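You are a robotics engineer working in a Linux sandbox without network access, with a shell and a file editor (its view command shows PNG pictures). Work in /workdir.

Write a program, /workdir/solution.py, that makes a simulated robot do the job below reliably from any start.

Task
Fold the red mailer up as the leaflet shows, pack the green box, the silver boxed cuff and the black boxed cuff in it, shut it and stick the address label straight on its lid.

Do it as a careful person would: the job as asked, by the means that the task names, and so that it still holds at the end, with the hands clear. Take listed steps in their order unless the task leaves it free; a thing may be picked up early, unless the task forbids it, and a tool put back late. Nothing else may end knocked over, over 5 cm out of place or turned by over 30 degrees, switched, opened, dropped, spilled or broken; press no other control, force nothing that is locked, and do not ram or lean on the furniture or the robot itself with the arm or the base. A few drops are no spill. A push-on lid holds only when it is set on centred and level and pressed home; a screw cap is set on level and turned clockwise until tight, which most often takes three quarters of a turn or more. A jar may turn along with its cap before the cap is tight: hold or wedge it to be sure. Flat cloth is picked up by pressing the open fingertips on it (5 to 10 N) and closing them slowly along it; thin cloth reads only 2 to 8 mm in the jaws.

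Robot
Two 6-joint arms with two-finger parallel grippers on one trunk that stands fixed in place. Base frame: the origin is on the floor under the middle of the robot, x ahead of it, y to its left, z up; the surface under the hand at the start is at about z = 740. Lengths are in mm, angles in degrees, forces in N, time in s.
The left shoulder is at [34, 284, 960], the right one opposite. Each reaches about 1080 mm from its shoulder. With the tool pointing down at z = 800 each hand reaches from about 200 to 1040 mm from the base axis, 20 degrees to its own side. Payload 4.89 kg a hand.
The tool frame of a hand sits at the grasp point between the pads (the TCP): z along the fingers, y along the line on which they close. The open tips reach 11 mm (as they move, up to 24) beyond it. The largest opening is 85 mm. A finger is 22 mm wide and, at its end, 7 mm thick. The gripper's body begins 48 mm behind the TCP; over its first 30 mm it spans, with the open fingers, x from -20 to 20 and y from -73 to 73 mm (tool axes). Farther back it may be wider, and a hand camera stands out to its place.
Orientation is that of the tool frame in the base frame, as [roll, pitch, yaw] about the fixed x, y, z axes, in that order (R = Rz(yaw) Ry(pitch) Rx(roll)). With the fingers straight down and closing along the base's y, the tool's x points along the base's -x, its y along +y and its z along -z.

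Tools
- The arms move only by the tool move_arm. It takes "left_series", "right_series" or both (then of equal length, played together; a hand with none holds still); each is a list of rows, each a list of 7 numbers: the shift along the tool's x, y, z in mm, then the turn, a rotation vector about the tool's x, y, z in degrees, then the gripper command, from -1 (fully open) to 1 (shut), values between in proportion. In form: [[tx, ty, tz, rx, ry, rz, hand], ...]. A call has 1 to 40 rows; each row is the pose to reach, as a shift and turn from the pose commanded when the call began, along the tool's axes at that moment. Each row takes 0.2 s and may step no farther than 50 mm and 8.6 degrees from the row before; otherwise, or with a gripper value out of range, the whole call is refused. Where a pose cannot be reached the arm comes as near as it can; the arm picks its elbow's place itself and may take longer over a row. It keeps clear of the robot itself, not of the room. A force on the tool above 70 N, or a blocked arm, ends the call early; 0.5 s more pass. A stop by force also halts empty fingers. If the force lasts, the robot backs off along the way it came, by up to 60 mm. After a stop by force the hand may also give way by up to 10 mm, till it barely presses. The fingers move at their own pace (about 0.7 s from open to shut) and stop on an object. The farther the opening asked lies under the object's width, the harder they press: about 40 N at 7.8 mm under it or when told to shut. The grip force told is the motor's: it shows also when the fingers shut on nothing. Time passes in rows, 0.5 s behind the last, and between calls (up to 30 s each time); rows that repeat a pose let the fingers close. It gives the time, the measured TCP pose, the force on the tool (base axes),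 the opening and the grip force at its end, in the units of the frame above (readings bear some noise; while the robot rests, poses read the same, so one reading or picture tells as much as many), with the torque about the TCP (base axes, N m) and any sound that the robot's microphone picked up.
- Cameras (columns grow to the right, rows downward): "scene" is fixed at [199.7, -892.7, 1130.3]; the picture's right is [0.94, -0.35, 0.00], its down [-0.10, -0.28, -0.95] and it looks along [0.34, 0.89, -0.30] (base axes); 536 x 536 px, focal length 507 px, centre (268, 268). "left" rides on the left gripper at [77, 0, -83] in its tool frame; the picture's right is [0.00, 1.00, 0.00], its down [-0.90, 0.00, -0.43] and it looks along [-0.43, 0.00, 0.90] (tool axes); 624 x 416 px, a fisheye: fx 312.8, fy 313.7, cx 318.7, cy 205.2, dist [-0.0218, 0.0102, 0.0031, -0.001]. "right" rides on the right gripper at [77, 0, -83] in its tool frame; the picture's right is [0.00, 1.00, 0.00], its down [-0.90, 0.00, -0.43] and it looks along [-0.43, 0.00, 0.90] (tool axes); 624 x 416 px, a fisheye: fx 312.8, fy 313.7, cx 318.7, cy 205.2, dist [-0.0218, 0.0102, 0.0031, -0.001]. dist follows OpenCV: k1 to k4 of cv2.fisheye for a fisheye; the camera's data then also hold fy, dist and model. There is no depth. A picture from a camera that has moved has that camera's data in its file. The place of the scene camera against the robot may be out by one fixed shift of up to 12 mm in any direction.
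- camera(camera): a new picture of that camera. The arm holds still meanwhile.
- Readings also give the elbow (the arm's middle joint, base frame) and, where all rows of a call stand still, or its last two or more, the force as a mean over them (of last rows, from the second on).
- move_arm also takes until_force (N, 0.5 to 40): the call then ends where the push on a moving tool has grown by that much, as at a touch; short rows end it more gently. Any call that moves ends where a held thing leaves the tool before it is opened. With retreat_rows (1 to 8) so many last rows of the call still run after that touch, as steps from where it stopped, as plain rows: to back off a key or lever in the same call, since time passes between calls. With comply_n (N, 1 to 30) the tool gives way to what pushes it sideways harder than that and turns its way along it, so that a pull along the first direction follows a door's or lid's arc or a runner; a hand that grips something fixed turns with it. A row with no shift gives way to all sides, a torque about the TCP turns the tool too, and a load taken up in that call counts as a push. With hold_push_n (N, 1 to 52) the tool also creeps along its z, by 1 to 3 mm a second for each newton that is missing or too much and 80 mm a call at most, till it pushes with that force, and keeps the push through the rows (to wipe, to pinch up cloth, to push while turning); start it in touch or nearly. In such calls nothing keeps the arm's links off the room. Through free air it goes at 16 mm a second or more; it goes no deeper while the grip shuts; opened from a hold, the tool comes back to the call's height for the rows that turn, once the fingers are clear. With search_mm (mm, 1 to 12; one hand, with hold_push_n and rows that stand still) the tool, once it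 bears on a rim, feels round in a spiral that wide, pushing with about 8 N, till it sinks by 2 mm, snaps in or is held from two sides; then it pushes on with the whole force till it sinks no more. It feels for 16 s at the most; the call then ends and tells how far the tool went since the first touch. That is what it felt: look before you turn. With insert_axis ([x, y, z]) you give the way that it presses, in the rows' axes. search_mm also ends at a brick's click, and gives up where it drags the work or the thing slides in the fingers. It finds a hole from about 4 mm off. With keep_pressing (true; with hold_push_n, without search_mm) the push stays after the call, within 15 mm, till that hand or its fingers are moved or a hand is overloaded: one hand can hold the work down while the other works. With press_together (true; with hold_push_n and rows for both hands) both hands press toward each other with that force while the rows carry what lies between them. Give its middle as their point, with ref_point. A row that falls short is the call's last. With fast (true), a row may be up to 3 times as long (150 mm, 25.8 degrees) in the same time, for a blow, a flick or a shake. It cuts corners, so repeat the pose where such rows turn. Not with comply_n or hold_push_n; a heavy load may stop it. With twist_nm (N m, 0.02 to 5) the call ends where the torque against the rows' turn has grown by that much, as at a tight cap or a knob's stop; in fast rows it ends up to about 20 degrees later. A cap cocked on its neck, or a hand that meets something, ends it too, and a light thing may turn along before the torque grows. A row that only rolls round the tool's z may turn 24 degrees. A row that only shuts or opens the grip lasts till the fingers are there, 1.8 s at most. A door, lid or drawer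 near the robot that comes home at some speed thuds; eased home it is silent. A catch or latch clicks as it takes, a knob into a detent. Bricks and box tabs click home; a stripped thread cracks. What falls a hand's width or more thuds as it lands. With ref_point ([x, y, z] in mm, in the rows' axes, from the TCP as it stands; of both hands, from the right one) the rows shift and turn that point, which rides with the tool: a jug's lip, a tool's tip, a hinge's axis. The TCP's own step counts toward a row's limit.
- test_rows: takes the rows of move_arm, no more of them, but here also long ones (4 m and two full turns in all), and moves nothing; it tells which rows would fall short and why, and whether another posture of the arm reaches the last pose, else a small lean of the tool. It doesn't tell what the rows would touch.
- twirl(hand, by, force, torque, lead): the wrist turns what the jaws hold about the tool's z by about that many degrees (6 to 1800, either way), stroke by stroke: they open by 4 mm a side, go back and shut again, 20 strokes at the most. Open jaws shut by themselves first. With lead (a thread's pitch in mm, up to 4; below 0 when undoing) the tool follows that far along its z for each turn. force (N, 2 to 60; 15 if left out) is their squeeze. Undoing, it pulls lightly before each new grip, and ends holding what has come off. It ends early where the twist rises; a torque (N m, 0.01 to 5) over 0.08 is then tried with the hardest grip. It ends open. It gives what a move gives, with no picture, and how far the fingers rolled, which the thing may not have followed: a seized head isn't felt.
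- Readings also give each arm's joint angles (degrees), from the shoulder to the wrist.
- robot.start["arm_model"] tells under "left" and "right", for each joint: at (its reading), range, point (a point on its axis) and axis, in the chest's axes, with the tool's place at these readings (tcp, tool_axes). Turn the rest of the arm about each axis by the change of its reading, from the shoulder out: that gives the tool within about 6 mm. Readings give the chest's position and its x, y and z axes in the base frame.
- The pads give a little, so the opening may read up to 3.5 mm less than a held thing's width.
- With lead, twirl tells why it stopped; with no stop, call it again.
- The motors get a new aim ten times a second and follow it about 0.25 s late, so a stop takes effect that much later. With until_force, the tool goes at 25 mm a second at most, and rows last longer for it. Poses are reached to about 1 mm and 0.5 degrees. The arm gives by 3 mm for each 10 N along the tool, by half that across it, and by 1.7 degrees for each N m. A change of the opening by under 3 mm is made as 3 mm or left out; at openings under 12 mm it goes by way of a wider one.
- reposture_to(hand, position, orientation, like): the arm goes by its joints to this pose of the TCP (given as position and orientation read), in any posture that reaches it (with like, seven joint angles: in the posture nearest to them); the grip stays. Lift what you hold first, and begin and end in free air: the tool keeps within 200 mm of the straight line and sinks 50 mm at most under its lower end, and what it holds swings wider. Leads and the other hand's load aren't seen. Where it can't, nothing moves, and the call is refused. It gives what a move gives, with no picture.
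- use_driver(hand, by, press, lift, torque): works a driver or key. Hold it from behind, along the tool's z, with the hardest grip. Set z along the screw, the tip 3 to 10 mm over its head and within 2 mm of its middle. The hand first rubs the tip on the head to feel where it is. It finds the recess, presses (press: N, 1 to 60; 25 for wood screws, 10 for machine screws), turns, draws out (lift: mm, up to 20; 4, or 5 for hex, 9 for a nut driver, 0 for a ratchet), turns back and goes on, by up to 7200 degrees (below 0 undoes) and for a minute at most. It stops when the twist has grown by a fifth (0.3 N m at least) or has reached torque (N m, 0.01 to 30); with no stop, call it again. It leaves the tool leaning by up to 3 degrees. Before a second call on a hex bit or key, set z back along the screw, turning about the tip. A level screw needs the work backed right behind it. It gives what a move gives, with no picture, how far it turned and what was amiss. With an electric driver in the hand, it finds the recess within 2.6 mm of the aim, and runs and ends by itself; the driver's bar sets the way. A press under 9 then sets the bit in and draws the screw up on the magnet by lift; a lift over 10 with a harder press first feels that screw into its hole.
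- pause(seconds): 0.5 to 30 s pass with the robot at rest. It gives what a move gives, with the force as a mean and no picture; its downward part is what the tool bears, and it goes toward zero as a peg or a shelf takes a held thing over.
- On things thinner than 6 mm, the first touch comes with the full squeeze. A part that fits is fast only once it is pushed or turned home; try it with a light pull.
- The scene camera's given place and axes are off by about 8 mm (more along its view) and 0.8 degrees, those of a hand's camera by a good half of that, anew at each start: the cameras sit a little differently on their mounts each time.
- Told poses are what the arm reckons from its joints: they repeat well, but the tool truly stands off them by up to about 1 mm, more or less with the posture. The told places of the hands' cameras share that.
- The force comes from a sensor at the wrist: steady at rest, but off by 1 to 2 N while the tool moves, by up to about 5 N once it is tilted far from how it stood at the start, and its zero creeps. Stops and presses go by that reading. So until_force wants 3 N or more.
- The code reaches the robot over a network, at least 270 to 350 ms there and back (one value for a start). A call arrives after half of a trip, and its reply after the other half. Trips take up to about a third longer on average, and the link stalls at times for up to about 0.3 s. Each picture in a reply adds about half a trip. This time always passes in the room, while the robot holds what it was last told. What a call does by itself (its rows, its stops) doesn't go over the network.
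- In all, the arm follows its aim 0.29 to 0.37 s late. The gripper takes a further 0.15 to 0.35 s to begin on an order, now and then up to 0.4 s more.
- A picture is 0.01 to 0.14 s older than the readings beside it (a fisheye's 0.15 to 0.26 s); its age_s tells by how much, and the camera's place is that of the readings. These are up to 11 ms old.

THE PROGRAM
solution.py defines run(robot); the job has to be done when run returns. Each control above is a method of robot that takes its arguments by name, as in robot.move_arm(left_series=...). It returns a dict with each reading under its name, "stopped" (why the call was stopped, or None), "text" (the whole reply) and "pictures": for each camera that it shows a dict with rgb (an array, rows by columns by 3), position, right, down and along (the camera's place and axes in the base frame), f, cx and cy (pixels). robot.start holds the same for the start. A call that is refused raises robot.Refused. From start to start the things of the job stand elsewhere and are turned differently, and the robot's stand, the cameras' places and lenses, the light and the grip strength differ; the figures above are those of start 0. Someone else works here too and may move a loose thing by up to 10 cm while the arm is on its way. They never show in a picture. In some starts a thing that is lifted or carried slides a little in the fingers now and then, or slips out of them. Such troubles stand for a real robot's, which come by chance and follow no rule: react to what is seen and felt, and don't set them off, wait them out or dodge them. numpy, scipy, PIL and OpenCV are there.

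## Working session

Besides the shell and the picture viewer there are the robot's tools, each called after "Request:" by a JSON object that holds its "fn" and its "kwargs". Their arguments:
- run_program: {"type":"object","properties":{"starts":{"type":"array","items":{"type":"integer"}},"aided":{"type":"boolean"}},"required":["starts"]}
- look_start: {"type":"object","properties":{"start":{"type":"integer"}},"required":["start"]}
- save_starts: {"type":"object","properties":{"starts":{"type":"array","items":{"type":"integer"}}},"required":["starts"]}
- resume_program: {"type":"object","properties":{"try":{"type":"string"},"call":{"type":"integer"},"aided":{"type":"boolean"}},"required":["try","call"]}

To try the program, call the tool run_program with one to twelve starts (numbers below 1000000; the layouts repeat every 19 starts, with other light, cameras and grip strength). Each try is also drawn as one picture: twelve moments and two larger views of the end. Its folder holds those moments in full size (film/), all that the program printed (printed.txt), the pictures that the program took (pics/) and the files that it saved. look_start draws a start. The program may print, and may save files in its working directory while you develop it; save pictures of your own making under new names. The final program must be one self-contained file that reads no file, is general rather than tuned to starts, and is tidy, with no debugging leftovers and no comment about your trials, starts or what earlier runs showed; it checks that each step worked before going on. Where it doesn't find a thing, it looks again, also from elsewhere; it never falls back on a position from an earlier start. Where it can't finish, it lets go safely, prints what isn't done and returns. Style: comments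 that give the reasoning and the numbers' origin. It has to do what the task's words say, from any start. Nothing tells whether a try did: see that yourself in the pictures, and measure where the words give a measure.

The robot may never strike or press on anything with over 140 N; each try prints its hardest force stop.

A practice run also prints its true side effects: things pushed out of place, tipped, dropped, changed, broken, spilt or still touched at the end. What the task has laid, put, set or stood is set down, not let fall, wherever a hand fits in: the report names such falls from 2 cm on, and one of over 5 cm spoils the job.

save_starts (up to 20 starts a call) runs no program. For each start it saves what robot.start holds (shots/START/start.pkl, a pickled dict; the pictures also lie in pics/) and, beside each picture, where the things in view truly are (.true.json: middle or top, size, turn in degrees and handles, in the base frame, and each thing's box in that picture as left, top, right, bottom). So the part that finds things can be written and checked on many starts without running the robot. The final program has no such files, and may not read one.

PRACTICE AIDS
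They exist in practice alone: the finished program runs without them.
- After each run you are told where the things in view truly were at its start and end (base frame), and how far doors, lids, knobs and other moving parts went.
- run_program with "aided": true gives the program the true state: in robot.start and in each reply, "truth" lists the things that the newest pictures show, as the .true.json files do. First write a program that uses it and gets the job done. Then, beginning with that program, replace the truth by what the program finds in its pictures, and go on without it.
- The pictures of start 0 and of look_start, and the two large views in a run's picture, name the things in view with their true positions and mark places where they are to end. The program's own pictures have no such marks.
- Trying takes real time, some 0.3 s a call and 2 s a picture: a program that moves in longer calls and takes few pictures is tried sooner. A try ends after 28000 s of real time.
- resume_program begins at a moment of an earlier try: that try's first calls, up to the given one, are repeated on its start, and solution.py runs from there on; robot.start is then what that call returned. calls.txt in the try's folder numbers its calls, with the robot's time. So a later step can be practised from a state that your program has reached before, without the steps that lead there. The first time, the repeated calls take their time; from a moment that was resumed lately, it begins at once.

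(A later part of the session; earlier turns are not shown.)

Request:
{"fn": "run_program", "kwargs": {"starts": [1,2,3,4,5,6,7,8], "aided": true}}

```text
start 1: the program ran to its end; ended at 1116 s after 622 calls; force stops 0; side effects: none; picture: runs/077_start1/film.png
truly, at the start (base frame, mm): red mailer middle [424.0, 39.0, 741.0], turned -77.0 degrees; green box middle [359.0, 463.0, 751.0], turned -70.0 degrees; red mailer inside top [428.0, 40.0, 743.0], turned -77.0 degrees; boxed cuff middle [636.0, -336.0, 774.0], turned 158.0 degrees; boxed cuff middle [782.0, -178.0, 774.0], turned 49.0 degrees; address label middle [703.0, 359.0, 815.0], turned -117.0 degrees; red mailer right back ear middle [558.0, -73.0, 741.0], turned to 0.0 degrees (shut 90.0, open 0.0); red mailer right lid wing middle [659.0, -41.0, 741.0], turned to 0.0 degrees (shut 90.0, open 0.0); red mailer right inner wall middle [478.0, -192.0, 741.0], turned to 0.0 degrees (shut 90.0, open 0.0); red mailer left lid wing middle [599.0, 216.0, 741.0], turned to 0.0 degrees (shut 90.0, open 0.0); red mailer left back ear middle [494.0, 200.0, 741.0], turned to 0.0 degrees (shut 90.0, open 0.0); red mailer right wall top middle [469.0, -151.0, 741.0], turned to 0.0 degrees (shut 90.0, open 0.0); label feeder middle [732.0, 344.0, 777.0], turned -117.0 degrees; red mailer right outer wall middle [459.0, -110.0, 741.0], turned to -0.0 degrees (shut 90.0, open 0.0); red mailer left inner wall middle [370.0, 271.0, 741.0], turned to 0.0 degrees (shut 90.0, open 0.0); red mailer left wall top middle [380.0, 230.0, 741.0], turned to 0.0 degrees (shut 90.0, open 0.0)
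truly, at the end (base frame, mm): address label middle [507.0, -97.0, 820.0], turned -89.0 degrees; red mailer right wall top middle [505.0, -182.0, 821.0], turned to 83.3 degrees (shut 90.0, open 0.0); red mailer lid middle [509.0, -71.0, 818.0], turned to 91.5 degrees (shut 90.0, open 0.0); red mailer right lid wing middle [507.0, -174.0, 788.0], turned to 89.3 degrees (shut 90.0, open 0.0); red mailer right inner wall middle [505.0, -178.0, 782.0], turned to 96.1 degrees (shut 90.0, open 0.0); red mailer right outer wall middle [505.0, -185.0, 781.0], turned to 89.7 degrees (shut 90.0, open 0.0); red mailer back wall middle [575.0, -74.0, 781.0], turned to 90.6 degrees (shut 90.0, open 0.0); red mailer tuck flap middle [445.0, -69.0, 780.0], turned to 88.2 degrees (shut 90.0, open 0.0); red mailer front wall middle [442.0, -69.0, 781.0], turned to 89.4 degrees (shut 90.0, open 0.0); red mailer left wall top middle [512.0, 39.0, 821.0], turned to 89.3 degrees (shut 90.0, open 0.0); red mailer left lid wing middle [514.0, 31.0, 788.0], turned to 89.3 degrees (shut 90.0, open 0.0); red mailer left inner wall middle [512.0, 35.0, 782.0], turned to 90.2 degrees (shut 90.0, open 0.0); red mailer left outer wall middle [512.0, 42.0, 781.0], turned to 89.7 degrees (shut 90.0, open 0.0); label feeder middle [732.0, 344.0, 777.0], turned -117.0 degrees
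truly, parts that move: red mailer right back ear turns from 90 (shut) to 0 (open) degrees: 0 at the start, -78.8 to 159.5 on the way, 89.6 at the end; red mailer right lid wing turns from 90 (shut) to 0 (open) degrees: 0 at the start, -13.9 to 169.2 on the way, 89.3 at the end; red mailer right inner wall turns from 90 (shut) to 0 (open) degrees: 0 at the start, 0 to 110.2 on the way, 96.1 at the end; red mailer left lid wing turns from 90 (shut) to 0 (open) degrees: 0 at the start, 0 to 169.8 on the way, 89.3 at the end; red mailer left back ear turns from 90 (shut) to 0 (open) degrees: 0 at the start, -78.8 to 167.1 on the way, 89.6 at the end; red mailer right wall top turns from 90 (shut) to 0 (open) degrees: 0 at the start, 0 to 84.9 on the way, 83.3 at the end; red mailer right outer wall turns from 90 (shut) to 0 (open) degrees: -0 at the start, -0 to 90.3 on the way, 89.7 at the end; red mailer left inner wall turns from 90 (shut) to 0 (open) degrees: 0 at the start, 0 to 109.2 on the way, 90.2 at the end
fold_side: the tabs do not click
The mailer is folded, packed, shut and labelled.
end 1111.4 calls 622

start 2: the program ran to its end; ended at 1077 s after 594 calls; force stops 0; side effects: none; picture: runs/077_start2/film.png
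truly, at the start (base frame, mm): red mailer middle [436.0, -102.0, 741.0], turned -70.0 degrees; green box middle [417.0, 234.0, 751.0], turned 124.0 degrees; red mailer inside top [440.0, -100.0, 743.0], turned -70.0 degrees; boxed cuff middle [640.0, -328.0, 774.0], turned 163.0 degrees; boxed cuff middle [443.0, -432.0, 774.0], turned 160.0 degrees; address label middle [572.0, 269.0, 815.0], turned -91.0 degrees; label feeder middle [605.0, 269.0, 777.0], turned -91.0 degrees; red mailer left lid wing middle [589.0, 95.0, 741.0], turned to 0.0 degrees (shut 90.0, open 0.0); red mailer left back ear middle [486.0, 66.0, 741.0], turned to 0.0 degrees (shut 90.0, open 0.0); red mailer right inner wall middle [518.0, -325.0, 741.0], turned to 0.0 degrees (shut 90.0, open 0.0); red mailer left wall top middle [369.0, 82.0, 741.0], turned to 0.0 degrees (shut 90.0, open 0.0); red mailer left inner wall middle [354.0, 122.0, 741.0], turned to 0.0 degrees (shut 90.0, open 0.0); red mailer left outer wall middle [384.0, 42.0, 741.0], turned to -0.0 degrees (shut 90.0, open 0.0); red mailer right wall top middle [504.0, -286.0, 741.0], turned to 0.0 degrees (shut 90.0, open 0.0); red mailer right back ear middle [583.0, -197.0, 741.0], turned to 0.0 degrees (shut 90.0, open 0.0); red mailer lid middle [634.0, -29.0, 741.0], turned to -0.0 degrees (shut 90.0, open 0.0)
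truly, at the end (base frame, mm): address label middle [508.0, -101.0, 820.0], turned -88.0 degrees; red mailer right wall top middle [509.0, -186.0, 821.0], turned to 89.1 degrees (shut 90.0, open 0.0); red mailer lid middle [508.0, -76.0, 818.0], turned to 91.5 degrees (shut 90.0, open 0.0); red mailer right lid wing middle [511.0, -178.0, 788.0], turned to 89.3 degrees (shut 90.0, open 0.0); red mailer right inner wall middle [509.0, -182.0, 782.0], turned to 90.3 degrees (shut 90.0, open 0.0); red mailer right outer wall middle [509.0, -189.0, 781.0], turned to 89.7 degrees (shut 90.0, open 0.0); red mailer back wall middle [573.0, -75.0, 781.0], turned to 90.6 degrees (shut 90.0, open 0.0); red mailer tuck flap middle [443.0, -77.0, 780.0], turned to 88.2 degrees (shut 90.0, open 0.0); red mailer front wall middle [440.0, -77.0, 781.0], turned to 89.4 degrees (shut 90.0, open 0.0); red mailer left wall top middle [505.0, 34.0, 821.0], turned to 87.5 degrees (shut 90.0, open 0.0); red mailer left lid wing middle [507.0, 26.0, 788.0], turned to 89.3 degrees (shut 90.0, open 0.0); red mailer left inner wall middle [505.0, 30.0, 782.0], turned to 92.0 degrees (shut 90.0, open 0.0); red mailer left outer wall middle [505.0, 38.0, 781.0], turned to 89.7 degrees (shut 90.0, open 0.0); label feeder middle [605.0, 269.0, 777.0], turned -91.0 degrees; mailer leaflet middle [935.0, -54.0, 873.0], turned -96.0 degrees
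truly, parts that move: red mailer left lid wing turns from 90 (shut) to 0 (open) degrees: 0 at the start, 0 to 167.4 on the way, 89.3 at the end; red mailer left back ear turns from 90 (shut) to 0 (open) degrees: 0 at the start, -40.2 to 163.2 on the way, 89.6 at the end; red mailer right inner wall turns from 90 (shut) to 0 (open) degrees: 0 at the start, 0 to 109.9 on the way, 90.3 at the end; red mailer left wall top turns from 90 (shut) to 0 (open) degrees: 0 at the start, 0 to 99.9 on the way, 87.5 at the end; red mailer left inner wall turns from 90 (shut) to 0 (open) degrees: 0 at the start, 0 to 105.6 on the way, 92 at the end; red mailer left outer wall turns from 90 (shut) to 0 (open) degrees: -0 at the start, -0 to 90.3 on the way, 89.7 at the end; red mailer right wall top turns from 90 (shut) to 0 (open) degrees: 0 at the start, 0 to 90.7 on the way, 89.1 at the end; red mailer right back ear turns from 90 (shut) to 0 (open) degrees: 0 at the start, -78.8 to 158.5 on the way, 89.6 at the end
The mailer is folded, packed, shut and labelled.
end 1072.9 calls 594

start 3: the program ran to its end; ended at 813 s after 448 calls; force stops 0; side effects: none; picture: runs/077_start3/film.png
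truly, at the start (base frame, mm): red mailer middle [439.0, 45.0, 741.0], turned -102.0 degrees; green box middle [515.0, 413.0, 751.0], turned -2.0 degrees; red mailer inside top [443.0, 45.0, 743.0], turned -102.0 degrees; boxed cuff middle [692.0, -239.0, 774.0], turned -17.0 degrees; boxed cuff middle [536.0, -299.0, 774.0], turned -179.0 degrees; address label middle [727.0, 339.0, 815.0], turned -86.0 degrees; label feeder middle [760.0, 341.0, 777.0], turned -86.0 degrees; red mailer right lid wing middle [618.0, -127.0, 741.0], turned to 0.0 degrees (shut 90.0, open 0.0); red mailer right back ear middle [513.0, -113.0, 741.0], turned to 0.0 degrees (shut 90.0, open 0.0); red mailer left lid wing middle [672.0, 132.0, 741.0], turned to 0.0 degrees (shut 90.0, open 0.0); red mailer left back ear middle [570.0, 161.0, 741.0], turned to 0.0 degrees (shut 90.0, open 0.0); red mailer lid middle [645.0, 3.0, 741.0], turned to -0.0 degrees (shut 90.0, open 0.0); red mailer left inner wall middle [487.0, 279.0, 741.0], turned to 0.0 degrees (shut 90.0, open 0.0); red mailer right wall top middle [399.0, -146.0, 741.0], turned to 0.0 degrees (shut 90.0, open 0.0); red mailer right outer wall middle [408.0, -104.0, 741.0], turned to -0.0 degrees (shut 90.0, open 0.0); red mailer back wall middle [543.0, 24.0, 741.0], turned to -0.0 degrees (shut 90.0, open 0.0)
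truly, at the end (base frame, mm): red mailer middle [505.0, -172.0, 741.0], turned -91.0 degrees; green box middle [515.0, 413.0, 751.0], turned -2.0 degrees; red mailer inside top [509.0, -172.0, 743.0], turned -91.0 degrees; boxed cuff middle [691.0, -630.0, 774.0], turned 0.0 degrees; boxed cuff middle [540.0, -630.0, 774.0], turned -180.0 degrees; address label middle [727.0, 339.0, 815.0], turned -86.0 degrees; red mailer left lid wing middle [596.0, -41.0, 882.0], turned to 0.0 degrees (shut 90.0, open 0.0); red mailer right lid wing middle [590.0, -305.0, 882.0], turned to 1.3 degrees (shut 90.0, open 0.0); red mailer left wall top middle [507.0, -62.0, 820.0], turned to 90.6 degrees (shut 90.0, open 0.0); red mailer right wall top middle [503.0, -282.0, 821.0], turned to 81.6 degrees (shut 90.0, open 0.0); red mailer tuck flap middle [626.0, -174.0, 977.0], turned to 1.3 degrees (shut 90.0, open 0.0); red mailer lid middle [593.0, -173.0, 882.0], turned to -18.5 degrees (shut 90.0, open 0.0); red mailer left outer wall middle [507.0, -58.0, 781.0], turned to 89.7 degrees (shut 90.0, open 0.0); red mailer left inner wall middle [506.0, -65.0, 781.0], turned to 88.9 degrees (shut 90.0, open 0.0); red mailer right outer wall middle [503.0, -285.0, 781.0], turned to 89.7 degrees (shut 90.0, open 0.0); red mailer right inner wall middle [503.0, -278.0, 783.0], turned to 97.8 degrees (shut 90.0, open 0.0)
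truly, parts that move: red mailer right lid wing turns from 90 (shut) to 0 (open) degrees: 0 at the start, -13.7 to 79.7 on the way, 1.3 at the end; red mailer right back ear turns from 90 (shut) to 0 (open) degrees: 0 at the start, -78.8 to 158.9 on the way, 89.6 at the end; red mailer left lid wing turns from 90 (shut) to 0 (open) degrees: 0 at the start, 0 to 0 on the way, 0 at the end; red mailer left back ear turns from 90 (shut) to 0 (open) degrees: 0 at the start, -78.8 to 164.8 on the way, 89.6 at the end; red mailer lid turns from 90 (shut) to 0 (open) degrees: -0 at the start, -60.8 to 0.6 on the way, -18.5 at the end; red mailer left inner wall turns from 90 (shut) to 0 (open) degrees: 0 at the start, 0 to 99.4 on the way, 88.9 at the end; red mailer right wall top turns from 90 (shut) to 0 (open) degrees: 0 at the start, 0 to 82 on the way, 81.6 at the end; red mailer right outer wall turns from 90 (shut) to 0 (open) degrees: -0 at the start, -0 to 90.3 on the way, 89.7 at the end
raise_back: the right hand missed the card
raise_back: creases out of place: {'back': -1}
fold_side: the tabs do not click
fold_side: the tabs do not click
fold_side: the tabs do not click
fold_side: the tabs do not click
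Stopped: fold_side does not succeed. Not done: fold the mailer, pack it, shut it, stick the label on.
end 812.8 calls 448

start 4: the program ran to its end; ended at 989 s after 545 calls; force stops 0; side effects: po label is still touched; picture: runs/077_start4/film.png
truly, at the start (base frame, mm): red mailer middle [432.0, 6.0, 741.0], turned -76.0 degrees; green box middle [434.0, 392.0, 751.0], turned -104.0 degrees; red mailer inside top [436.0, 7.0, 743.0], turned -76.0 degrees; boxed cuff middle [599.0, -200.0, 774.0], turned -14.0 degrees; boxed cuff middle [664.0, -333.0, 774.0], turned -27.0 degrees; address label middle [649.0, 400.0, 815.0], turned -108.0 degrees; red mailer right back ear middle [567.0, -106.0, 741.0], turned to 0.0 degrees (shut 90.0, open 0.0); red mailer right lid wing middle [668.0, -72.0, 742.0], turned to 0.0 degrees (shut 90.0, open 0.0); label feeder middle [680.0, 390.0, 777.0], turned -108.0 degrees; red mailer right wall top middle [479.0, -185.0, 741.0], turned to 0.0 degrees (shut 90.0, open 0.0); red mailer right inner wall middle [489.0, -226.0, 741.0], turned to 0.0 degrees (shut 90.0, open 0.0); red mailer right outer wall middle [469.0, -143.0, 741.0], turned to -0.0 degrees (shut 90.0, open 0.0); red mailer left lid wing middle [605.0, 184.0, 742.0], turned to 0.0 degrees (shut 90.0, open 0.0); red mailer back wall middle [535.0, 31.0, 741.0], turned to 0.0 degrees (shut 90.0, open 0.0); red mailer lid middle [636.0, 56.0, 742.0], turned to 0.0 degrees (shut 90.0, open 0.0); red mailer left back ear middle [500.0, 167.0, 741.0], turned to 0.0 degrees (shut 90.0, open 0.0)
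truly, at the end (base frame, mm): address label middle [590.0, 420.0, 947.0], turned -102.0 degrees; red mailer right wall top middle [507.0, -184.0, 820.0], turned to 91.3 degrees (shut 90.0, open 0.0); red mailer lid middle [505.0, -74.0, 818.0], turned to 91.1 degrees (shut 90.0, open 0.0); label feeder middle [680.0, 390.0, 777.0], turned -108.0 degrees; red mailer right lid wing middle [508.0, -177.0, 788.0], turned to 89.3 degrees (shut 90.0, open 0.0); red mailer right outer wall middle [507.0, -188.0, 781.0], turned to 89.7 degrees (shut 90.0, open 0.0); red mailer back wall middle [571.0, -73.0, 781.0], turned to 91.0 degrees (shut 90.0, open 0.0); red mailer left wall top middle [503.0, 36.0, 821.0], turned to 87.8 degrees (shut 90.0, open 0.0); red mailer front wall middle [438.0, -75.0, 781.0], turned to 89.3 degrees (shut 90.0, open 0.0); red mailer left inner wall middle [503.0, 32.0, 782.0], turned to 91.6 degrees (shut 90.0, open 0.0); red mailer left outer wall middle [503.0, 39.0, 781.0], turned to 89.7 degrees (shut 90.0, open 0.0)
truly, parts that move: red mailer right back ear turns from 90 (shut) to 0 (open) degrees: 0 at the start, -78.8 to 160.1 on the way, 89.6 at the end; red mailer right lid wing turns from 90 (shut) to 0 (open) degrees: 0 at the start, -13.5 to 170.8 on the way, 89.3 at the end; red mailer right wall top turns from 90 (shut) to 0 (open) degrees: 0 at the start, 0 to 91.4 on the way, 91.3 at the end; red mailer right inner wall turns from 90 (shut) to 0 (open) degrees: 0 at the start, 0 to 109.9 on the way, 88.2 at the end; red mailer right outer wall turns from 90 (shut) to 0 (open) degrees: -0 at the start, -0 to 90.3 on the way, 89.7 at the end; red mailer left lid wing turns from 90 (shut) to 0 (open) degrees: 0 at the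 start, 0 to 168.9 on the way, 89.3 at the end; red mailer back wall turns from 90 (shut) to 0 (open) degrees: 0 at the start, 0 to 162.2 on the way, 91 at the end; red mailer lid turns from 90 (shut) to 0 (open) degrees: 0 at the start, -60.7 to 91.1 on the way, 91.1 at the end
Stopped: the mailer does not look as it should. Not done: stick the label on.
end 988.4 calls 545

start 5: the program ran to its end; ended at 1158 s after 648 calls; force stops 0; side effects: none; picture: runs/077_start5/film.png
truly, at the start (base frame, mm): red mailer middle [513.0, 19.0, 741.0], turned -84.0 degrees; green box middle [587.0, 360.0, 751.0], turned -177.0 degrees; red mailer inside top [517.0, 20.0, 743.0], turned -84.0 degrees; boxed cuff middle [721.0, -211.0, 774.0], turned 14.0 degrees; boxed cuff middle [587.0, -350.0, 774.0], turned 19.0 degrees; address label middle [763.0, 298.0, 815.0], turned -88.0 degrees; label feeder middle [796.0, 299.0, 777.0], turned -88.0 degrees; red mailer right inner wall middle [539.0, -217.0, 741.0], turned to 0.0 degrees (shut 90.0, open 0.0); red mailer left lid wing middle [709.0, 173.0, 741.0], turned to 0.0 degrees (shut 90.0, open 0.0); red mailer right wall top middle [534.0, -175.0, 741.0], turned to 0.0 degrees (shut 90.0, open 0.0); red mailer right outer wall middle [530.0, -133.0, 741.0], turned to -0.0 degrees (shut 90.0, open 0.0); red mailer left back ear middle [603.0, 170.0, 741.0], turned to 0.0 degrees (shut 90.0, open 0.0); red mailer right back ear middle [632.0, -109.0, 741.0], turned to 0.0 degrees (shut 90.0, open 0.0); red mailer right front ear middle [424.0, -131.0, 741.0], turned to -0.0 degrees (shut 90.0, open 0.0); red mailer left inner wall middle [488.0, 256.0, 741.0], turned to 0.0 degrees (shut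 90.0, open 0.0); red mailer left wall top middle [493.0, 214.0, 741.0], turned to 0.0 degrees (shut 90.0, open 0.0)
truly, at the end (base frame, mm): address label middle [507.0, -100.0, 820.0], turned -89.0 degrees; red mailer right wall top middle [508.0, -185.0, 821.0], turned to 88.3 degrees (shut 90.0, open 0.0); red mailer lid middle [508.0, -75.0, 818.0], turned to 91.5 degrees (shut 90.0, open 0.0); red mailer right lid wing middle [510.0, -177.0, 788.0], turned to 89.3 degrees (shut 90.0, open 0.0); red mailer right inner wall middle [508.0, -181.0, 782.0], turned to 91.2 degrees (shut 90.0, open 0.0); red mailer right outer wall middle [508.0, -189.0, 781.0], turned to 89.7 degrees (shut 90.0, open 0.0); red mailer back wall middle [573.0, -74.0, 781.0], turned to 90.6 degrees (shut 90.0, open 0.0); red mailer tuck flap middle [443.0, -76.0, 780.0], turned to 88.2 degrees (shut 90.0, open 0.0); red mailer front wall middle [440.0, -76.0, 781.0], turned to 89.4 degrees (shut 90.0, open 0.0); red mailer left wall top middle [505.0, 35.0, 821.0], turned to 82.8 degrees (shut 90.0, open 0.0); red mailer left lid wing middle [507.0, 26.0, 788.0], turned to 91.9 degrees (shut 90.0, open 0.0); red mailer left inner wall middle [505.0, 31.0, 782.0], turned to 96.7 degrees (shut 90.0, open 0.0); red mailer left outer wall middle [505.0, 38.0, 781.0], turned to 89.7 degrees (shut 90.0, open 0.0); label feeder middle [796.0, 299.0, 777.0], turned -88.0 degrees
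truly, parts that move: red mailer right inner wall turns from 90 (shut) to 0 (open) degrees: 0 at the start, 0 to 112.3 on the way, 91.2 at the end; red mailer left lid wing turns from 90 (shut) to 0 (open) degrees: 0 at the start, 0 to 169.8 on the way, 91.9 at the end; red mailer right wall top turns from 90 (shut) to 0 (open) degrees: 0 at the start, 0 to 88.3 on the way, 88.3 at the end; red mailer right outer wall turns from 90 (shut) to 0 (open) degrees: -0 at the start, -0 to 90.3 on the way, 89.7 at the end; red mailer left back ear turns from 90 (shut) to 0 (open) degrees: 0 at the start, -78.8 to 165.9 on the way, 89.6 at the end; red mailer right back ear turns from 90 (shut) to 0 (open) degrees: 0 at the start, -78.8 to 159.9 on the way, 89.6 at the end; red mailer right front ear turns from 90 (shut) to 0 (open) degrees: -0 at the start, -78.8 to 164.7 on the way, 89.6 at the end; red mailer left inner wall turns from 90 (shut) to 0 (open) degrees: 0 at the start, 0 to 105.9 on the way, 96.7 at the end
fold_side: the tabs do not click
The mailer is folded, packed, shut and labelled.
end 1153.5 calls 648

start 6: the program ran to its end; ended at 693 s after 391 calls; force stops 0; side effects: none; picture: runs/077_start6/film.png
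truly, at the start (base frame, mm): red mailer middle [340.0, 24.0, 741.0], turned -101.0 degrees; green box middle [358.0, 446.0, 751.0], turned -142.0 degrees; red mailer inside top [344.0, 23.0, 743.0], turned -101.0 degrees; boxed cuff middle [720.0, -99.0, 774.0], turned -102.0 degrees; boxed cuff middle [538.0, -266.0, 774.0], turned -115.0 degrees; address label middle [562.0, 357.0, 815.0], turned -81.0 degrees; label feeder middle [594.0, 362.0, 777.0], turned -81.0 degrees; red mailer right lid wing middle [523.0, -145.0, 741.0], turned to 0.0 degrees (shut 90.0, open 0.0); red mailer right back ear middle [417.0, -133.0, 741.0], turned to 0.0 degrees (shut 90.0, open 0.0); red mailer lid middle [547.0, -15.0, 741.0], turned to -0.0 degrees (shut 90.0, open 0.0); red mailer tuck flap middle [646.0, -34.0, 741.0], turned to -0.0 degrees (shut 90.0, open 0.0); red mailer back wall middle [445.0, 4.0, 741.0], turned to -0.0 degrees (shut 90.0, open 0.0); red mailer right outer wall middle [312.0, -126.0, 741.0], turned to -0.0 degrees (shut 90.0, open 0.0); red mailer right wall top middle [304.0, -168.0, 741.0], turned to 0.0 degrees (shut 90.0, open 0.0); red mailer right inner wall middle [296.0, -210.0, 741.0], turned to 0.0 degrees (shut 90.0, open 0.0); red mailer left inner wall middle [385.0, 258.0, 741.0], turned to 0.0 degrees (shut 90.0, open 0.0)
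truly, at the end (base frame, mm): red mailer middle [502.0, -174.0, 741.0], turned -91.0 degrees; green box middle [358.0, 446.0, 751.0], turned -142.0 degrees; red mailer inside top [506.0, -174.0, 743.0], turned -91.0 degrees; boxed cuff middle [689.0, -630.0, 774.0], turned 180.0 degrees; boxed cuff middle [547.0, -630.0, 774.0], turned -179.0 degrees; address label middle [562.0, 357.0, 815.0], turned -81.0 degrees; red mailer right lid wing middle [591.0, -307.0, 881.0], turned to 1.3 degrees (shut 90.0, open 0.0); red mailer left lid wing middle [597.0, -44.0, 881.0], turned to 0.0 degrees (shut 90.0, open 0.0); red mailer right wall top middle [500.0, -284.0, 821.0], turned to 87.5 degrees (shut 90.0, open 0.0); red mailer tuck flap middle [630.0, -176.0, 975.0], turned to 1.3 degrees (shut 90.0, open 0.0); red mailer left front ear middle [467.0, -61.0, 780.0], turned to 85.4 degrees (shut 90.0, open 0.0); red mailer lid middle [595.0, -175.0, 881.0], turned to -19.1 degrees (shut 90.0, open 0.0); red mailer right outer wall middle [500.0, -287.0, 781.0], turned to 89.7 degrees (shut 90.0, open 0.0); red mailer right inner wall middle [500.0, -280.0, 782.0], turned to 92.0 degrees (shut 90.0, open 0.0); red mailer right front ear middle [463.0, -283.0, 780.0], turned to 89.6 degrees (shut 90.0, open 0.0); red mailer left back ear middle [542.0, -62.0, 781.0], turned to 85.8 degrees (shut 90.0, open 0.0)
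truly, parts that move: red mailer right lid wing turns from 90 (shut) to 0 (open) degrees: 0 at the start, -13.8 to 79.6 on the way, 1.3 at the end; red mailer right back ear turns from 90 (shut) to 0 (open) degrees: 0 at the start, -78.8 to 159.8 on the way, 89.6 at the end; red mailer lid turns from 90 (shut) to 0 (open) degrees: -0 at the start, -60.9 to -0 on the way, -19.1 at the end; red mailer tuck flap turns from 90 (shut) to 0 (open) degrees: -0 at the start, -0 to 1.3 on the way, 1.3 at the end; red mailer back wall turns from 90 (shut) to 0 (open) degrees: -0 at the start, -0 to 162.1 on the way, 88 at the end; red mailer right outer wall turns from 90 (shut) to 0 (open) degrees: -0 at the start, -0 to 90.3 on the way, 89.7 at the end; red mailer right wall top turns from 90 (shut) to 0 (open) degrees: 0 at the start, 0 to 88.4 on the way, 87.5 at the end; red mailer right inner wall turns from 90 (shut) to 0 (open) degrees: 0 at the start, 0 to 110.6 on the way, 92 at the end
fold_side: the tabs do not click
fold_side: the tabs do not click
fold_side: the tabs do not click
Stopped: fold_side does not succeed. Not done: fold the mailer, pack it, shut it, stick the label on.
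end 693.1 calls 391

start 7: the program ran to its end; ended at 1188 s after 656 calls; force stops 1, the hardest at 70 N; side effects: none; picture: runs/077_start7/film.png
truly, at the start (base frame, mm): red mailer middle [484.0, 76.0, 741.0], turned -85.0 degrees; green box middle [442.0, 461.0, 751.0], turned -111.0 degrees; red mailer inside top [488.0, 76.0, 743.0], turned -85.0 degrees; boxed cuff middle [604.0, -258.0, 774.0], turned 51.0 degrees; boxed cuff middle [756.0, -280.0, 774.0], turned 56.0 degrees; address label middle [608.0, 394.0, 815.0], turned -69.0 degrees; label feeder middle [639.0, 406.0, 777.0], turned -69.0 degrees; red mailer left inner wall middle [463.0, 313.0, 741.0], turned to 0.0 degrees (shut 90.0, open 0.0); red mailer left wall top middle [466.0, 271.0, 741.0], turned to 0.0 degrees (shut 90.0, open 0.0); red mailer left back ear middle [576.0, 225.0, 741.0], turned to 0.0 degrees (shut 90.0, open 0.0); red mailer left outer wall middle [470.0, 228.0, 741.0], turned to -0.0 degrees (shut 90.0, open 0.0); red mailer right back ear middle [600.0, -54.0, 741.0], turned to 0.0 degrees (shut 90.0, open 0.0); red mailer right wall top middle [501.0, -119.0, 741.0], turned to 0.0 degrees (shut 90.0, open 0.0); red mailer right inner wall middle [505.0, -161.0, 741.0], turned to 0.0 degrees (shut 90.0, open 0.0); red mailer left lid wing middle [682.0, 226.0, 741.0], turned to 0.0 degrees (shut 90.0, open 0.0); red mailer right outer wall middle [497.0, -76.0, 741.0], turned to -0.0 degrees (shut 90.0, open 0.0)
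truly, at the end (base frame, mm): address label middle [507.0, -101.0, 820.0], turned -87.0 degrees; red mailer right wall top middle [511.0, -186.0, 820.0], turned to 92.0 degrees (shut 90.0, open 0.0); red mailer lid middle [508.0, -76.0, 818.0], turned to 91.5 degrees (shut 90.0, open 0.0); red mailer right lid wing middle [513.0, -178.0, 788.0], turned to 89.3 degrees (shut 90.0, open 0.0); red mailer right inner wall middle [511.0, -183.0, 781.0], turned to 87.5 degrees (shut 90.0, open 0.0); red mailer right outer wall middle [511.0, -190.0, 781.0], turned to 89.7 degrees (shut 90.0, open 0.0); red mailer back wall middle [573.0, -74.0, 781.0], turned to 90.6 degrees (shut 90.0, open 0.0); red mailer tuck flap middle [443.0, -79.0, 780.0], turned to 88.2 degrees (shut 90.0, open 0.0); red mailer front wall middle [440.0, -79.0, 781.0], turned to 89.4 degrees (shut 90.0, open 0.0); red mailer left wall top middle [502.0, 34.0, 821.0], turned to 88.8 degrees (shut 90.0, open 0.0); red mailer left lid wing middle [504.0, 26.0, 788.0], turned to 89.3 degrees (shut 90.0, open 0.0); red mailer left inner wall middle [502.0, 30.0, 782.0], turned to 90.7 degrees (shut 90.0, open 0.0); red mailer left outer wall middle [502.0, 37.0, 781.0], turned to 89.7 degrees (shut 90.0, open 0.0); label feeder middle [639.0, 406.0, 777.0], turned -69.0 degrees
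truly, parts that move: red mailer left inner wall turns from 90 (shut) to 0 (open) degrees: 0 at the start, 0 to 109.4 on the way, 90.7 at the end; red mailer left wall top turns from 90 (shut) to 0 (open) degrees: 0 at the start, 0 to 99.8 on the way, 88.8 at the end; red mailer left back ear turns from 90 (shut) to 0 (open) degrees: 0 at the start, -78.9 to 165 on the way, 89.6 at the end; red mailer left outer wall turns from 90 (shut) to 0 (open) degrees: -0 at the start, -0 to 90.3 on the way, 89.7 at the end; red mailer right back ear turns from 90 (shut) to 0 (open) degrees: 0 at the start, -78.9 to 159.5 on the way, 89.6 at the end; red mailer right wall top turns from 90 (shut) to 0 (open) degrees: 0 at the start, 0 to 92.1 on the way, 92 at the end; red mailer right inner wall turns from 90 (shut) to 0 (open) degrees: 0 at the start, 0 to 110.7 on the way, 87.5 at the end; red mailer left lid wing turns from 90 (shut) to 0 (open) degrees: 0 at the start, 0 to 169.5 on the way, 89.3 at the end
raise_front: stopped in row 3 (right hand): the force on the tool passed its limit at 70 N (the readings are from after the stop); the commanded pose is now the measured one
raise_front: creases out of place: {'front': 59}
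fold_side: the tabs do not click
The mailer is folded, packed, shut and labelled.
end 1183.1 calls 656

start 8: the program ran to its end; ended at 655 s after 366 calls; force stops 0; side effects: none; picture: runs/077_start8/film.png
truly, at the start (base frame, mm): red mailer middle [398.0, 69.0, 741.0], turned -110.0 degrees; green box middle [373.0, 382.0, 751.0], turned 106.0 degrees; red mailer inside top [401.0, 67.0, 743.0], turned -110.0 degrees; boxed cuff middle [654.0, -167.0, 774.0], turned -14.0 degrees; boxed cuff middle [561.0, -337.0, 774.0], turned 150.0 degrees; address label middle [583.0, 359.0, 815.0], turned -103.0 degrees; label feeder middle [616.0, 352.0, 777.0], turned -103.0 degrees; red mailer left inner wall middle [478.0, 293.0, 741.0], turned to 0.0 degrees (shut 90.0, open 0.0); red mailer right lid wing middle [551.0, -127.0, 741.0], turned to 0.0 degrees (shut 90.0, open 0.0); red mailer left wall top middle [464.0, 253.0, 741.0], turned to 0.0 degrees (shut 90.0, open 0.0); red mailer left back ear middle [544.0, 165.0, 741.0], turned to 0.0 degrees (shut 90.0, open 0.0); red mailer left outer wall middle [449.0, 213.0, 741.0], turned to -0.0 degrees (shut 90.0, open 0.0); red mailer tuck flap middle [690.0, -37.0, 741.0], turned to -0.0 degrees (shut 90.0, open 0.0); red mailer lid middle [596.0, -3.0, 741.0], turned to -0.0 degrees (shut 90.0, open 0.0); red mailer right back ear middle [448.0, -99.0, 741.0], turned to 0.0 degrees (shut 90.0, open 0.0); red mailer left lid wing middle [640.0, 121.0, 741.0], turned to 0.0 degrees (shut 90.0, open 0.0)
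truly, at the end (base frame, mm): red mailer middle [503.0, -172.0, 741.0], turned -92.0 degrees; green box middle [373.0, 382.0, 751.0], turned 106.0 degrees; red mailer inside top [507.0, -173.0, 743.0], turned -92.0 degrees; boxed cuff middle [686.0, -630.0, 774.0], turned 0.0 degrees; boxed cuff middle [540.0, -631.0, 774.0], turned -180.0 degrees; address label middle [583.0, 359.0, 815.0], turned -103.0 degrees; red mailer right lid wing middle [608.0, -307.0, 878.0], turned to 3.3 degrees (shut 90.0, open 0.0); red mailer left lid wing middle [616.0, -44.0, 877.0], turned to 0.0 degrees (shut 90.0, open 0.0); red mailer right inner wall middle [500.0, -302.0, 827.0], turned to 70.6 degrees (shut 90.0, open 0.0); red mailer right wall top middle [499.0, -336.0, 806.0], turned to 32.0 degrees (shut 90.0, open 0.0); red mailer right front ear middle [462.0, -284.0, 781.0], turned to 85.1 degrees (shut 90.0, open 0.0); red mailer left front ear middle [468.0, -59.0, 781.0], turned to 84.7 degrees (shut 90.0, open 0.0); red mailer tuck flap middle [660.0, -177.0, 966.0], turned to 1.3 degrees (shut 90.0, open 0.0); red mailer right back ear middle [543.0, -288.0, 784.0], turned to 81.6 degrees (shut 90.0, open 0.0); red mailer right outer wall middle [499.0, -311.0, 772.0], turned to 50.8 degrees (shut 90.0, open 0.0); red mailer left back ear middle [549.0, -62.0, 784.0], turned to 85.7 degrees (shut 90.0, open 0.0)
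truly, parts that move: red mailer left inner wall turns from 90 (shut) to 0 (open) degrees: 0 at the start, 0 to 0 on the way, -0 at the end; red mailer right lid wing turns from 90 (shut) to 0 (open) degrees: 0 at the start, -12.5 to 79 on the way, 3.3 at the end; red mailer left wall top turns from 90 (shut) to 0 (open) degrees: 0 at the start, 0 to 0.6 on the way, 0.6 at the end; red mailer left back ear turns from 90 (shut) to 0 (open) degrees: 0 at the start, -38.3 to 164.8 on the way, 85.7 at the end; red mailer left outer wall turns from 90 (shut) to 0 (open) degrees: -0 at the start, -0 to 0.3 on the way, 0 at the end; red mailer tuck flap turns from 90 (shut) to 0 (open) degrees: -0 at the start, -0 to 1.4 on the way, 1.3 at the end; red mailer lid turns from 90 (shut) to 0 (open) degrees: -0 at the start, -59.6 to 0.1 on the way, -19.3 at the end; red mailer right back ear turns from 90 (shut) to 0 (open) degrees: 0 at the start, -77.9 to 157.7 on the way, 81.6 at the end
fold_side: the tabs do not click
fold_side: the tabs do not click
fold_side: the tabs do not click
Stopped: fold_side does not succeed. Not done: fold the mailer, pack it, shut it, stick the label on.
end 654.5 calls 366
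```

```bash
cd /workdir; python dev/sumlog.py 077 | cut -c1-190
```

```text
# 077_start1
   latch -1 | !! latch(-1,): the tabs do not click
   latch -1 | !! fold_side(-1,): the tabs do not click
   shut_lid  973.7 l 101 true 91
   stick  1012.4 agree 0.57
   stick  1111.4 l 110 true 92
   worst [ 2.1 -2.7 -0.6] agree 0.57 shine ['0.92', '0.66', '0.93', '0.89', '0.84', '0.68', '0.79', '0.61', '0.92', '0.86']
   LABEL t=1111.4 label_on_lid [507.6 -98.8   1.1] true [('address label', [507.0, -97.0, 820.0], -89.0)]
# 077_start2
   worst [-2.   1.3  0.4] agree 0.64 shine ['0.57', '0.92', '0.56', '0.60', '0.55', '0.92', '0.91', '0.87', '0.88', '0.82']
   LABEL t=1072.9 label_on_lid [ 506.6 -102.1    2.5] true [('address label', [508.0, -101.0, 820.0], -88.0)]
# 077_start3
   raise_back  | !! raise_back(): the right hand missed the card
   latch -1 | !! latch(-1,): the tabs do not click
   latch -1 | !! fold_side(-1,): the tabs do not click
   latch 1 | !! latch(1,): the tabs do not click
   latch 1 | !! fold_side(1,): the tabs do not click
   latch 1 | !! latch(1,): the tabs do not click
   latch 1 | !! fold_side(1,): the tabs do not click
   latch 1 | !! latch(1,): the tabs do not click
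   latch 1 | !! fold_side(1,): the tabs do not click
   latch 1 | !! fold_tray(): fold_side does not succeed
   worst [-1.7  1.5  0.8] agree 0.64 shine ['0.57', '0.99', '0.59', '0.63', '0.54', '1.00', '1.02', '0.93']
# 077_start4
   raise_front  257.1 agree 0.59
   stick  | !! look(): the mailer does not look as it should
   stick  | !! stick(): the mailer does not look as it should
   stick  | !! label(): the mailer does not look as it should
   worst [ 2.  -1.7 -0.6] agree 0.59 shine ['0.62', '1.14', '0.62', '0.61', '0.58', '1.02', '1.03', '0.87', '0.95', '0.86']
   LABEL t=953.0 find_label [650.1 399.6 -18.1] true [('address label', [649.0, 400.0, 815.0], -108.0)]
# 077_start5
   latch -1 | !! latch(-1,): the tabs do not click
   latch -1 | !! fold_side(-1,): the tabs do not click
   worst [1.5 0.7 0.5] agree 0.67 shine ['0.59', '0.97', '0.59', '0.65', '0.54', '1.01', '0.98', '0.87', '0.91', '0.85']
   LABEL t=1153.5 label_on_lid [ 507.8 -101.     1.8] true [('address label', [507.0, -100.0, 820.0], -89.0)]
# 077_start6
   latch -1 | !! latch(-1,): the tabs do not click
   latch -1 | !! fold_side(-1,): the tabs do not click
   latch -1 | !! latch(-1,): the tabs do not click
   latch -1 | !! fold_side(-1,): the tabs do not click
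   latch -1 | !! latch(-1,): the tabs do not click
   latch -1 | !! fold_side(-1,): the tabs do not click
   latch -1 | !! fold_tray(): fold_side does not succeed
   worst [1.3 1.4 0.7] agree 0.6 shine ['0.61', '1.13', '0.62', '0.60', '0.57', '0.76', '0.58', '0.95', '1.08', '0.92']
# 077_start7
   raise_front  | !! raise_front(): stopped in row 3 (right hand): the force on the tool passed its limit at 70 N (the readings are from after the stop); the commanded 
   latch -1 | !! latch(-1,): the tabs do not click
   latch -1 | !! fold_side(-1,): the tabs do not click
   bring silver boxed cuff 784.5 agree 0.56
   bring black boxed cuff 826.2 agree 0.58
   worst [ 1.2  1.6 -0.6] agree 0.56 shine ['1.02', '0.63', '0.63', '0.85', '0.59', '1.02', '1.04', '0.89', '0.91', '0.85']
   LABEL t=1183.1 label_on_lid [ 507.3 -101.1    3.5] true [('address label', [507.0, -101.0, 820.0], -87.0)]
# 077_start8
   latch -1 | !! latch(-1,): the tabs do not click
   latch -1 | !! fold_side(-1,): the tabs do not click
   latch -1 532.2 ro 85 true 51
   latch -1 | !! latch(-1,): the tabs do not click
   latch -1 | !! fold_side(-1,): the tabs do not click
   latch -1 590.0 ro 85 true 51
   latch -1 | !! latch(-1,): the tabs do not click
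   latch -1 | !! fold_side(-1,): the tabs do not click
   latch -1 647.8 ro 85 true 51
   latch -1 | !! fold_tray(): fold_side does not succeed
   worst [ 1.6  2.  -0.7] agree 0.67 shine ['0.58', '0.96', '0.59', '0.58', '0.57', '0.98', '0.94', '0.91']
```

```bash
cd /workdir && c() { sed -e 's#_*run_module_as_main/##; s#_run_code/##; s#fold_tray/##; s#stopped in row#row#; s#fold_side/latch##' | cut -c1-120; }; for s in 1 3 6 8; do echo "#### $s"; awk '/== latch/{n=5; print; next} n>0{print; n--; if(n==0) w=1} /^LOOK/&&w{sub(/.*true:/,"    after:"); print; w=0}' runs/077_start$s/log.txt | c | grep -v "gap=30"; done
```

```text
#### 1
== latch -1 t=497.5 call=281
  t=500.9  r n=10 p=[ 504.9 -281.5  797.8] F=[ 1.7  1.  -1.1] gap=13.2  row 10 (right hand): the held thing left the too
  t=502.0  r n=1 p=[ 505.3 -284.1  797.6] F=[ 0.7  2.9 -1.1] gap=16.5    
  t=504.2  r n=6 p=[ 505.8 -283.7  775.2] F=[-2.5  3.2 12.8] gap=16.5    
  t=505.8  r n=1 p=[ 505.9 -283.5  775.1] F=[-3.8  3.5 14.5] gap=9.3    
  t=508.3 /press r n=8 p=[ 506.4 -283.3  774.4] F=[-9.   6.6 40.6] gap=9.3 {'hold_push_n': 45}   
    after: lbe=86 lfe=85 rbe=90 rfe=90 riw=101 rlw=1 row=90 rwt=78
== latch -1 t=550.1 call=310
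  t=552.5  r n=7 p=[ 503.8 -283.1  800. ] F=[ 0.2 -0.2 -0.2] gap=15.3    
  t=554.7  r n=6 p=[ 503.4 -283.1  774.3] F=[-3.1 -1.   7.5] gap=15.3    
  t=556.2  r n=1 p=[ 503.6 -282.8  774.3] F=[-1.4  1.8  6.9] gap=9.3   CLICK 
  t=558.8 /press r n=8 p=[ 503.8 -282.5  773.6] F=[-8.4  1.1 45.4] gap=9.3 {'hold_push_n': 45}   
  t=560.0  r n=1 p=[ 503.2 -282.9  773.7] F=[ 2.6  0.4 -1. ] gap=9.3    
    after: lbe=86 lfe=85 l=-18 rbe=90 rfe=90 riw=95 rlw=1 row=90 rwt=84
== latch 1 t=623.1 call=353
  t=626.0  l n=10 p=[505.9 -66.4 796.2] F=[-0.5 -6.4 -4.8] gap=15.9    
  t=629.2  l n=6 p=[508.  -66.2 775.9] F=[ 1.8 -5.2  9.8] gap=15.9    
  t=631.0  l n=1 p=[508.  -63.5 776. ] F=[-2.1  3.7 13.8] gap=9.3    
  t=633.5 /press l n=8 p=[508.5 -63.4 774. ] F=[-9.1  9.5 41.5] gap=9.6 {'hold_push_n': 45}  CLICK 
  t=634.7  l n=1 p=[508.3 -63.4 774.1] F=[ 2.5 -2.7  7.6] gap=9.6    
    after: lfe=90 liw=90 low=90 lwt=90 rbe=90 rfe=90 riw=95 rlw=1 row=90 rwt=84
#### 3
== latch -1 t=550.8 call=300
  t=554.0  r n=10 p=[ 502.7 -279.7  797.9] F=[-0.6  1.9 -0.3] gap=14.7  row 10 (right hand): the held thing left the too
  t=555.2  r n=1 p=[ 502.4 -280.4  798. ] F=[ 0.5  1.8 -1.1] gap=14.7    
  t=557.4  r n=6 p=[ 501.9 -280.6  775.4] F=[-2.1  2.9 13.6] gap=14.7    
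  t=559.0  r n=1 p=[ 502.  -281.1  775.2] F=[-2.9 -0.5 11.8] gap=9.1    
  t=561.7 /press r n=8 p=[ 502.3 -281.2  775.2] F=[-8.4 -0.9 47.1] gap=9.1 {'hold_push_n': 45}   
    after: lbe=85 lfe=86 rbe=90 rfe=90 riw=107 rlw=1 row=90 rwt=72
== latch -1 t=602.7 call=329
  t=605.1  r n=7 p=[ 502.1 -279.1  799. ] F=[-0.2 -0.1 -0.1] gap=15.0    
  t=607.3  r n=6 p=[ 502.5 -279.6  774.6] F=[-1.5 -0.5 11.2] gap=15.0    
  t=608.9  r n=1 p=[ 502.4 -280.6  774.7] F=[-3.6 -0.6  7.5] gap=9.1    
  t=611.4 /press r n=8 p=[ 502.5 -280.5  773.9] F=[-9.9 -1.7 44.9] gap=9.1 {'hold_push_n': 45}  CLICK 
  t=612.6  r n=1 p=[ 502.  -280.5  773.7] F=[-4.1 -2.5 20.2] gap=9.1    
    after: lbe=85 lfe=86 l=-18 rbe=90 riw=98 rlw=1 row=90 rwt=82
== latch 1 t=677.5 call=373
  t=680.9  l n=10 p=[504.9 -62.1 798.1] F=[-0.2 -0.5 -0.2] gap=14.7  row 10 (left hand): the held thing left the tool;  
  t=682.1  l n=1 p=[504.4 -61.8 798.1] F=[-0.4 -0.4 -0.3] gap=14.7   CLICK 
  t=684.3  l n=6 p=[504.5 -61.8 774.2] F=[-2.  -0.9  8.1] gap=14.7    
  t=685.9  l n=1 p=[504.4 -61.1 774.2] F=[-4.5  4.2 12.8] gap=9.1    
  t=688.4 /press l n=8 p=[504.9 -61.3 773.4] F=[-12.4   9.6  44.6] gap=9.1 {'hold_push_n': 45}   
    after: lbe=90 lfe=90 liw=92 low=90 lwt=88 rbe=90 rfe=90 riw=98 rlw=1 row=90 rwt=82
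== latch 1 t=729.7 call=402
  t=732.1  l n=7 p=[504.9 -61.7 798.1] F=[-0.3  0.  -1.5] gap=14.3    
  t=734.3  l n=6 p=[504.8 -62.  773.7] F=[-1.8 -0.7  7.8] gap=14.3    
  t=735.9  l n=1 p=[505.  -61.5 773.6] F=[-1.8  3.3  6.8] gap=9.1    
  t=738.5 /press l n=8 p=[505.1 -61.6 773.4] F=[-9.3  8.8 47.3] gap=9.1 {'hold_push_n': 45}   
  t=739.7  l n=1 p=[504.6 -61.1 773.4] F=[ 1.1 -3.7  3.2] gap=9.1    
    after: lbe=90 liw=89 low=90 lwt=90 l=-18 rbe=90 rfe=90 riw=98 rlw=1 row=90 rwt=82
== latch 1 t=779.6 call=430
  t=782.0  l n=7 p=[505.6 -62.7 799.3] F=[-0.5  0.8 -1.8] gap=14.7    
  t=784.3  l n=6 p=[505.1 -62.7 773.7] F=[-5.2  0.9  5.7] gap=14.7    
  t=786.0  l n=1 p=[505.  -61.5 773.5] F=[-1.   4.1  7.8] gap=9.1    
  t=788.7 /press l n=8 p=[505.2 -61.7 773.3] F=[-11.3  11.8  45.2] gap=9.1 {'hold_push_n': 45}   
  t=789.9  l n=1 p=[504.8 -61.4 773.2] F=[-1.8 -0.5  5. ] gap=9.1    
    after: fw=90 lbe=90 liw=89 low=90 lwt=91 l=-18 rbe=90 riw=98 rlw=1 row=90 rwt=82 tf=1
#### 6
== latch -1 t=556.3 call=316
  t=559.7  r n=10 p=[ 502.8 -282.5  798.4] F=[ 1.4  1.  -1.8] gap=13.6  row 10 (right hand): the held thing left the too
  t=560.9  r n=1 p=[ 502.9 -282.9  798.1] F=[-0.4  2.9  0.5] gap=13.6    
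  t=563.0  r n=6 p=[ 503.8 -282.6  775.6] F=[-1.4  2.6 14.2] gap=14.0    
  t=565.3  r n=1 p=[ 504.  -284.5  775.7] F=[-2.4 -1.2 17. ] gap=9.2    
  t=567.8 /press r n=8 p=[ 504.6 -284.7  774.2] F=[-8.7 -3.1 41.1] gap=9.2 {'hold_push_n': 45}   
    after: lbe=86 lfe=86 l=-19 rbe=90 rfe=90 riw=99 rlw=1 row=90 rwt=80
== latch -1 t=608.2 call=345
  t=610.6  r n=7 p=[ 503.3 -281.3  797.4] F=[ 0.2 -0.3 -0.6] gap=14.8    
  t=612.8  r n=6 p=[ 503.8 -281.9  774.5] F=[-2.5  1.5 12.6] gap=14.8    
  t=614.6  r n=1 p=[ 503.9 -283.6  774.4] F=[-1.9 -5.6 14.4] gap=9.2    
  t=617.1 /press r n=8 p=[ 504.2 -283.7  773.9] F=[-6.4 -5.  42.9] gap=9.2 {'hold_push_n': 45}   
  t=618.3  r n=1 p=[ 503.9 -283.9  773.8] F=[ 6.3 -1.3 -2.6] gap=9.6    
    after: lbe=86 lfe=86 l=-19 rbe=90 rfe=90 riw=95 rlw=1 row=90 rwt=84
== latch -1 t=659.0 call=373
  t=661.4  r n=7 p=[ 501.9 -282.7  799. ] F=[ 0.5  0.1 -1. ] gap=15.2    
  t=663.5  r n=6 p=[ 502.2 -283.2  774.1] F=[-0.7 -0.6  9.5] gap=15.2    
  t=665.3  r n=1 p=[ 502.3 -283.9  774.2] F=[-0.3 -3.4  6.8] gap=9.2    
  t=667.9 /press r n=8 p=[ 502.8 -283.9  773.7] F=[-7.3 -4.8 48.2] gap=9.2 {'hold_push_n': 45}   
  t=669.1  r n=1 p=[ 501.9 -284.1  773.8] F=[ 6.1 -2.6  0. ] gap=9.2    
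    after: lbe=86 lfe=85 l=-19 rbe=90 rfe=90 riw=92 rlw=1 row=90 rwt=88
#### 8
== latch -1 t=504.8 call=292
  t=508.4  r n=10 p=[ 501.9 -277.6  795.2] F=[ 2.6 11.4 -7.8] gap=29.7    
  t=510.5  r n=6 p=[ 503.8 -282.   779.7] F=[-0.6 -1.3 23.4] gap=20.7    
  t=512.1  r n=1 p=[ 504.1 -282.5  777.1] F=[ 0.4 -5.  16.9] gap=19.2    
  t=514.6 /press r n=8 p=[ 504.  -284.   775.6] F=[-8.4 -7.8 42.3] gap=14.7 {'hold_push_n': 45}   
  t=516.4  r n=1 p=[ 503.4 -285.5  776.1] F=[ 3.3 -9.3  4.5] gap=9.3    
    after: lbe=86 lfe=85 lwt=1 rbe=82 rfe=86 riw=70 rlw=3 row=51 rwt=32
== latch -1 t=555.3 call=320
  t=557.5  r n=7 p=[ 502.3 -282.4  800.1] F=[ 1.5 -1.1  4.5] gap=71.1    
  t=559.6  r n=6 p=[ 502.9 -283.1  791.8] F=[-10.1  -2.   56.8] gap=76.8    
  t=565.6  r n=1 p=[ 503.  -284.3  791.8] F=[-9.7 -5.9 56. ] gap=77.1    
  t=568.1 /press r n=8 p=[ 503.  -284.6  791.8] F=[-5.5 -6.7 43.8] gap=77.1 {'hold_push_n': 45}   
  t=569.2  r n=1 p=[ 502.6 -284.9  793.8] F=[ 5.1 -3.2 11.8] gap=75.3    
    after: lbe=86 lfe=85 lwt=1 rbe=82 rfe=85 riw=71 rlw=3 row=51 rwt=32
== latch -1 t=613.2 call=348
  t=615.6  r n=7 p=[ 499.9 -281.4  800.2] F=[ 2.7 -1.   4.7] gap=71.1    
  t=617.6  r n=6 p=[ 500.6 -282.3  792. ] F=[-11.4  -2.   59.2] gap=76.8    
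  t=623.5  r n=1 p=[ 500.8 -283.4  791.6] F=[-9.8 -6.1 57.8] gap=76.8    
  t=626.1 /press r n=8 p=[ 500.8 -283.7  791.5] F=[-6.4 -6.6 43.7] gap=76.8 {'hold_push_n': 45}   
  t=627.2  r n=1 p=[ 500.3 -284.   794.1] F=[ 4.6 -3.4 10.8] gap=75.3    
    after: lbe=86 lfe=85 lwt=1 rbe=82 rfe=85 riw=71 rlw=3 row=51 rwt=32
```

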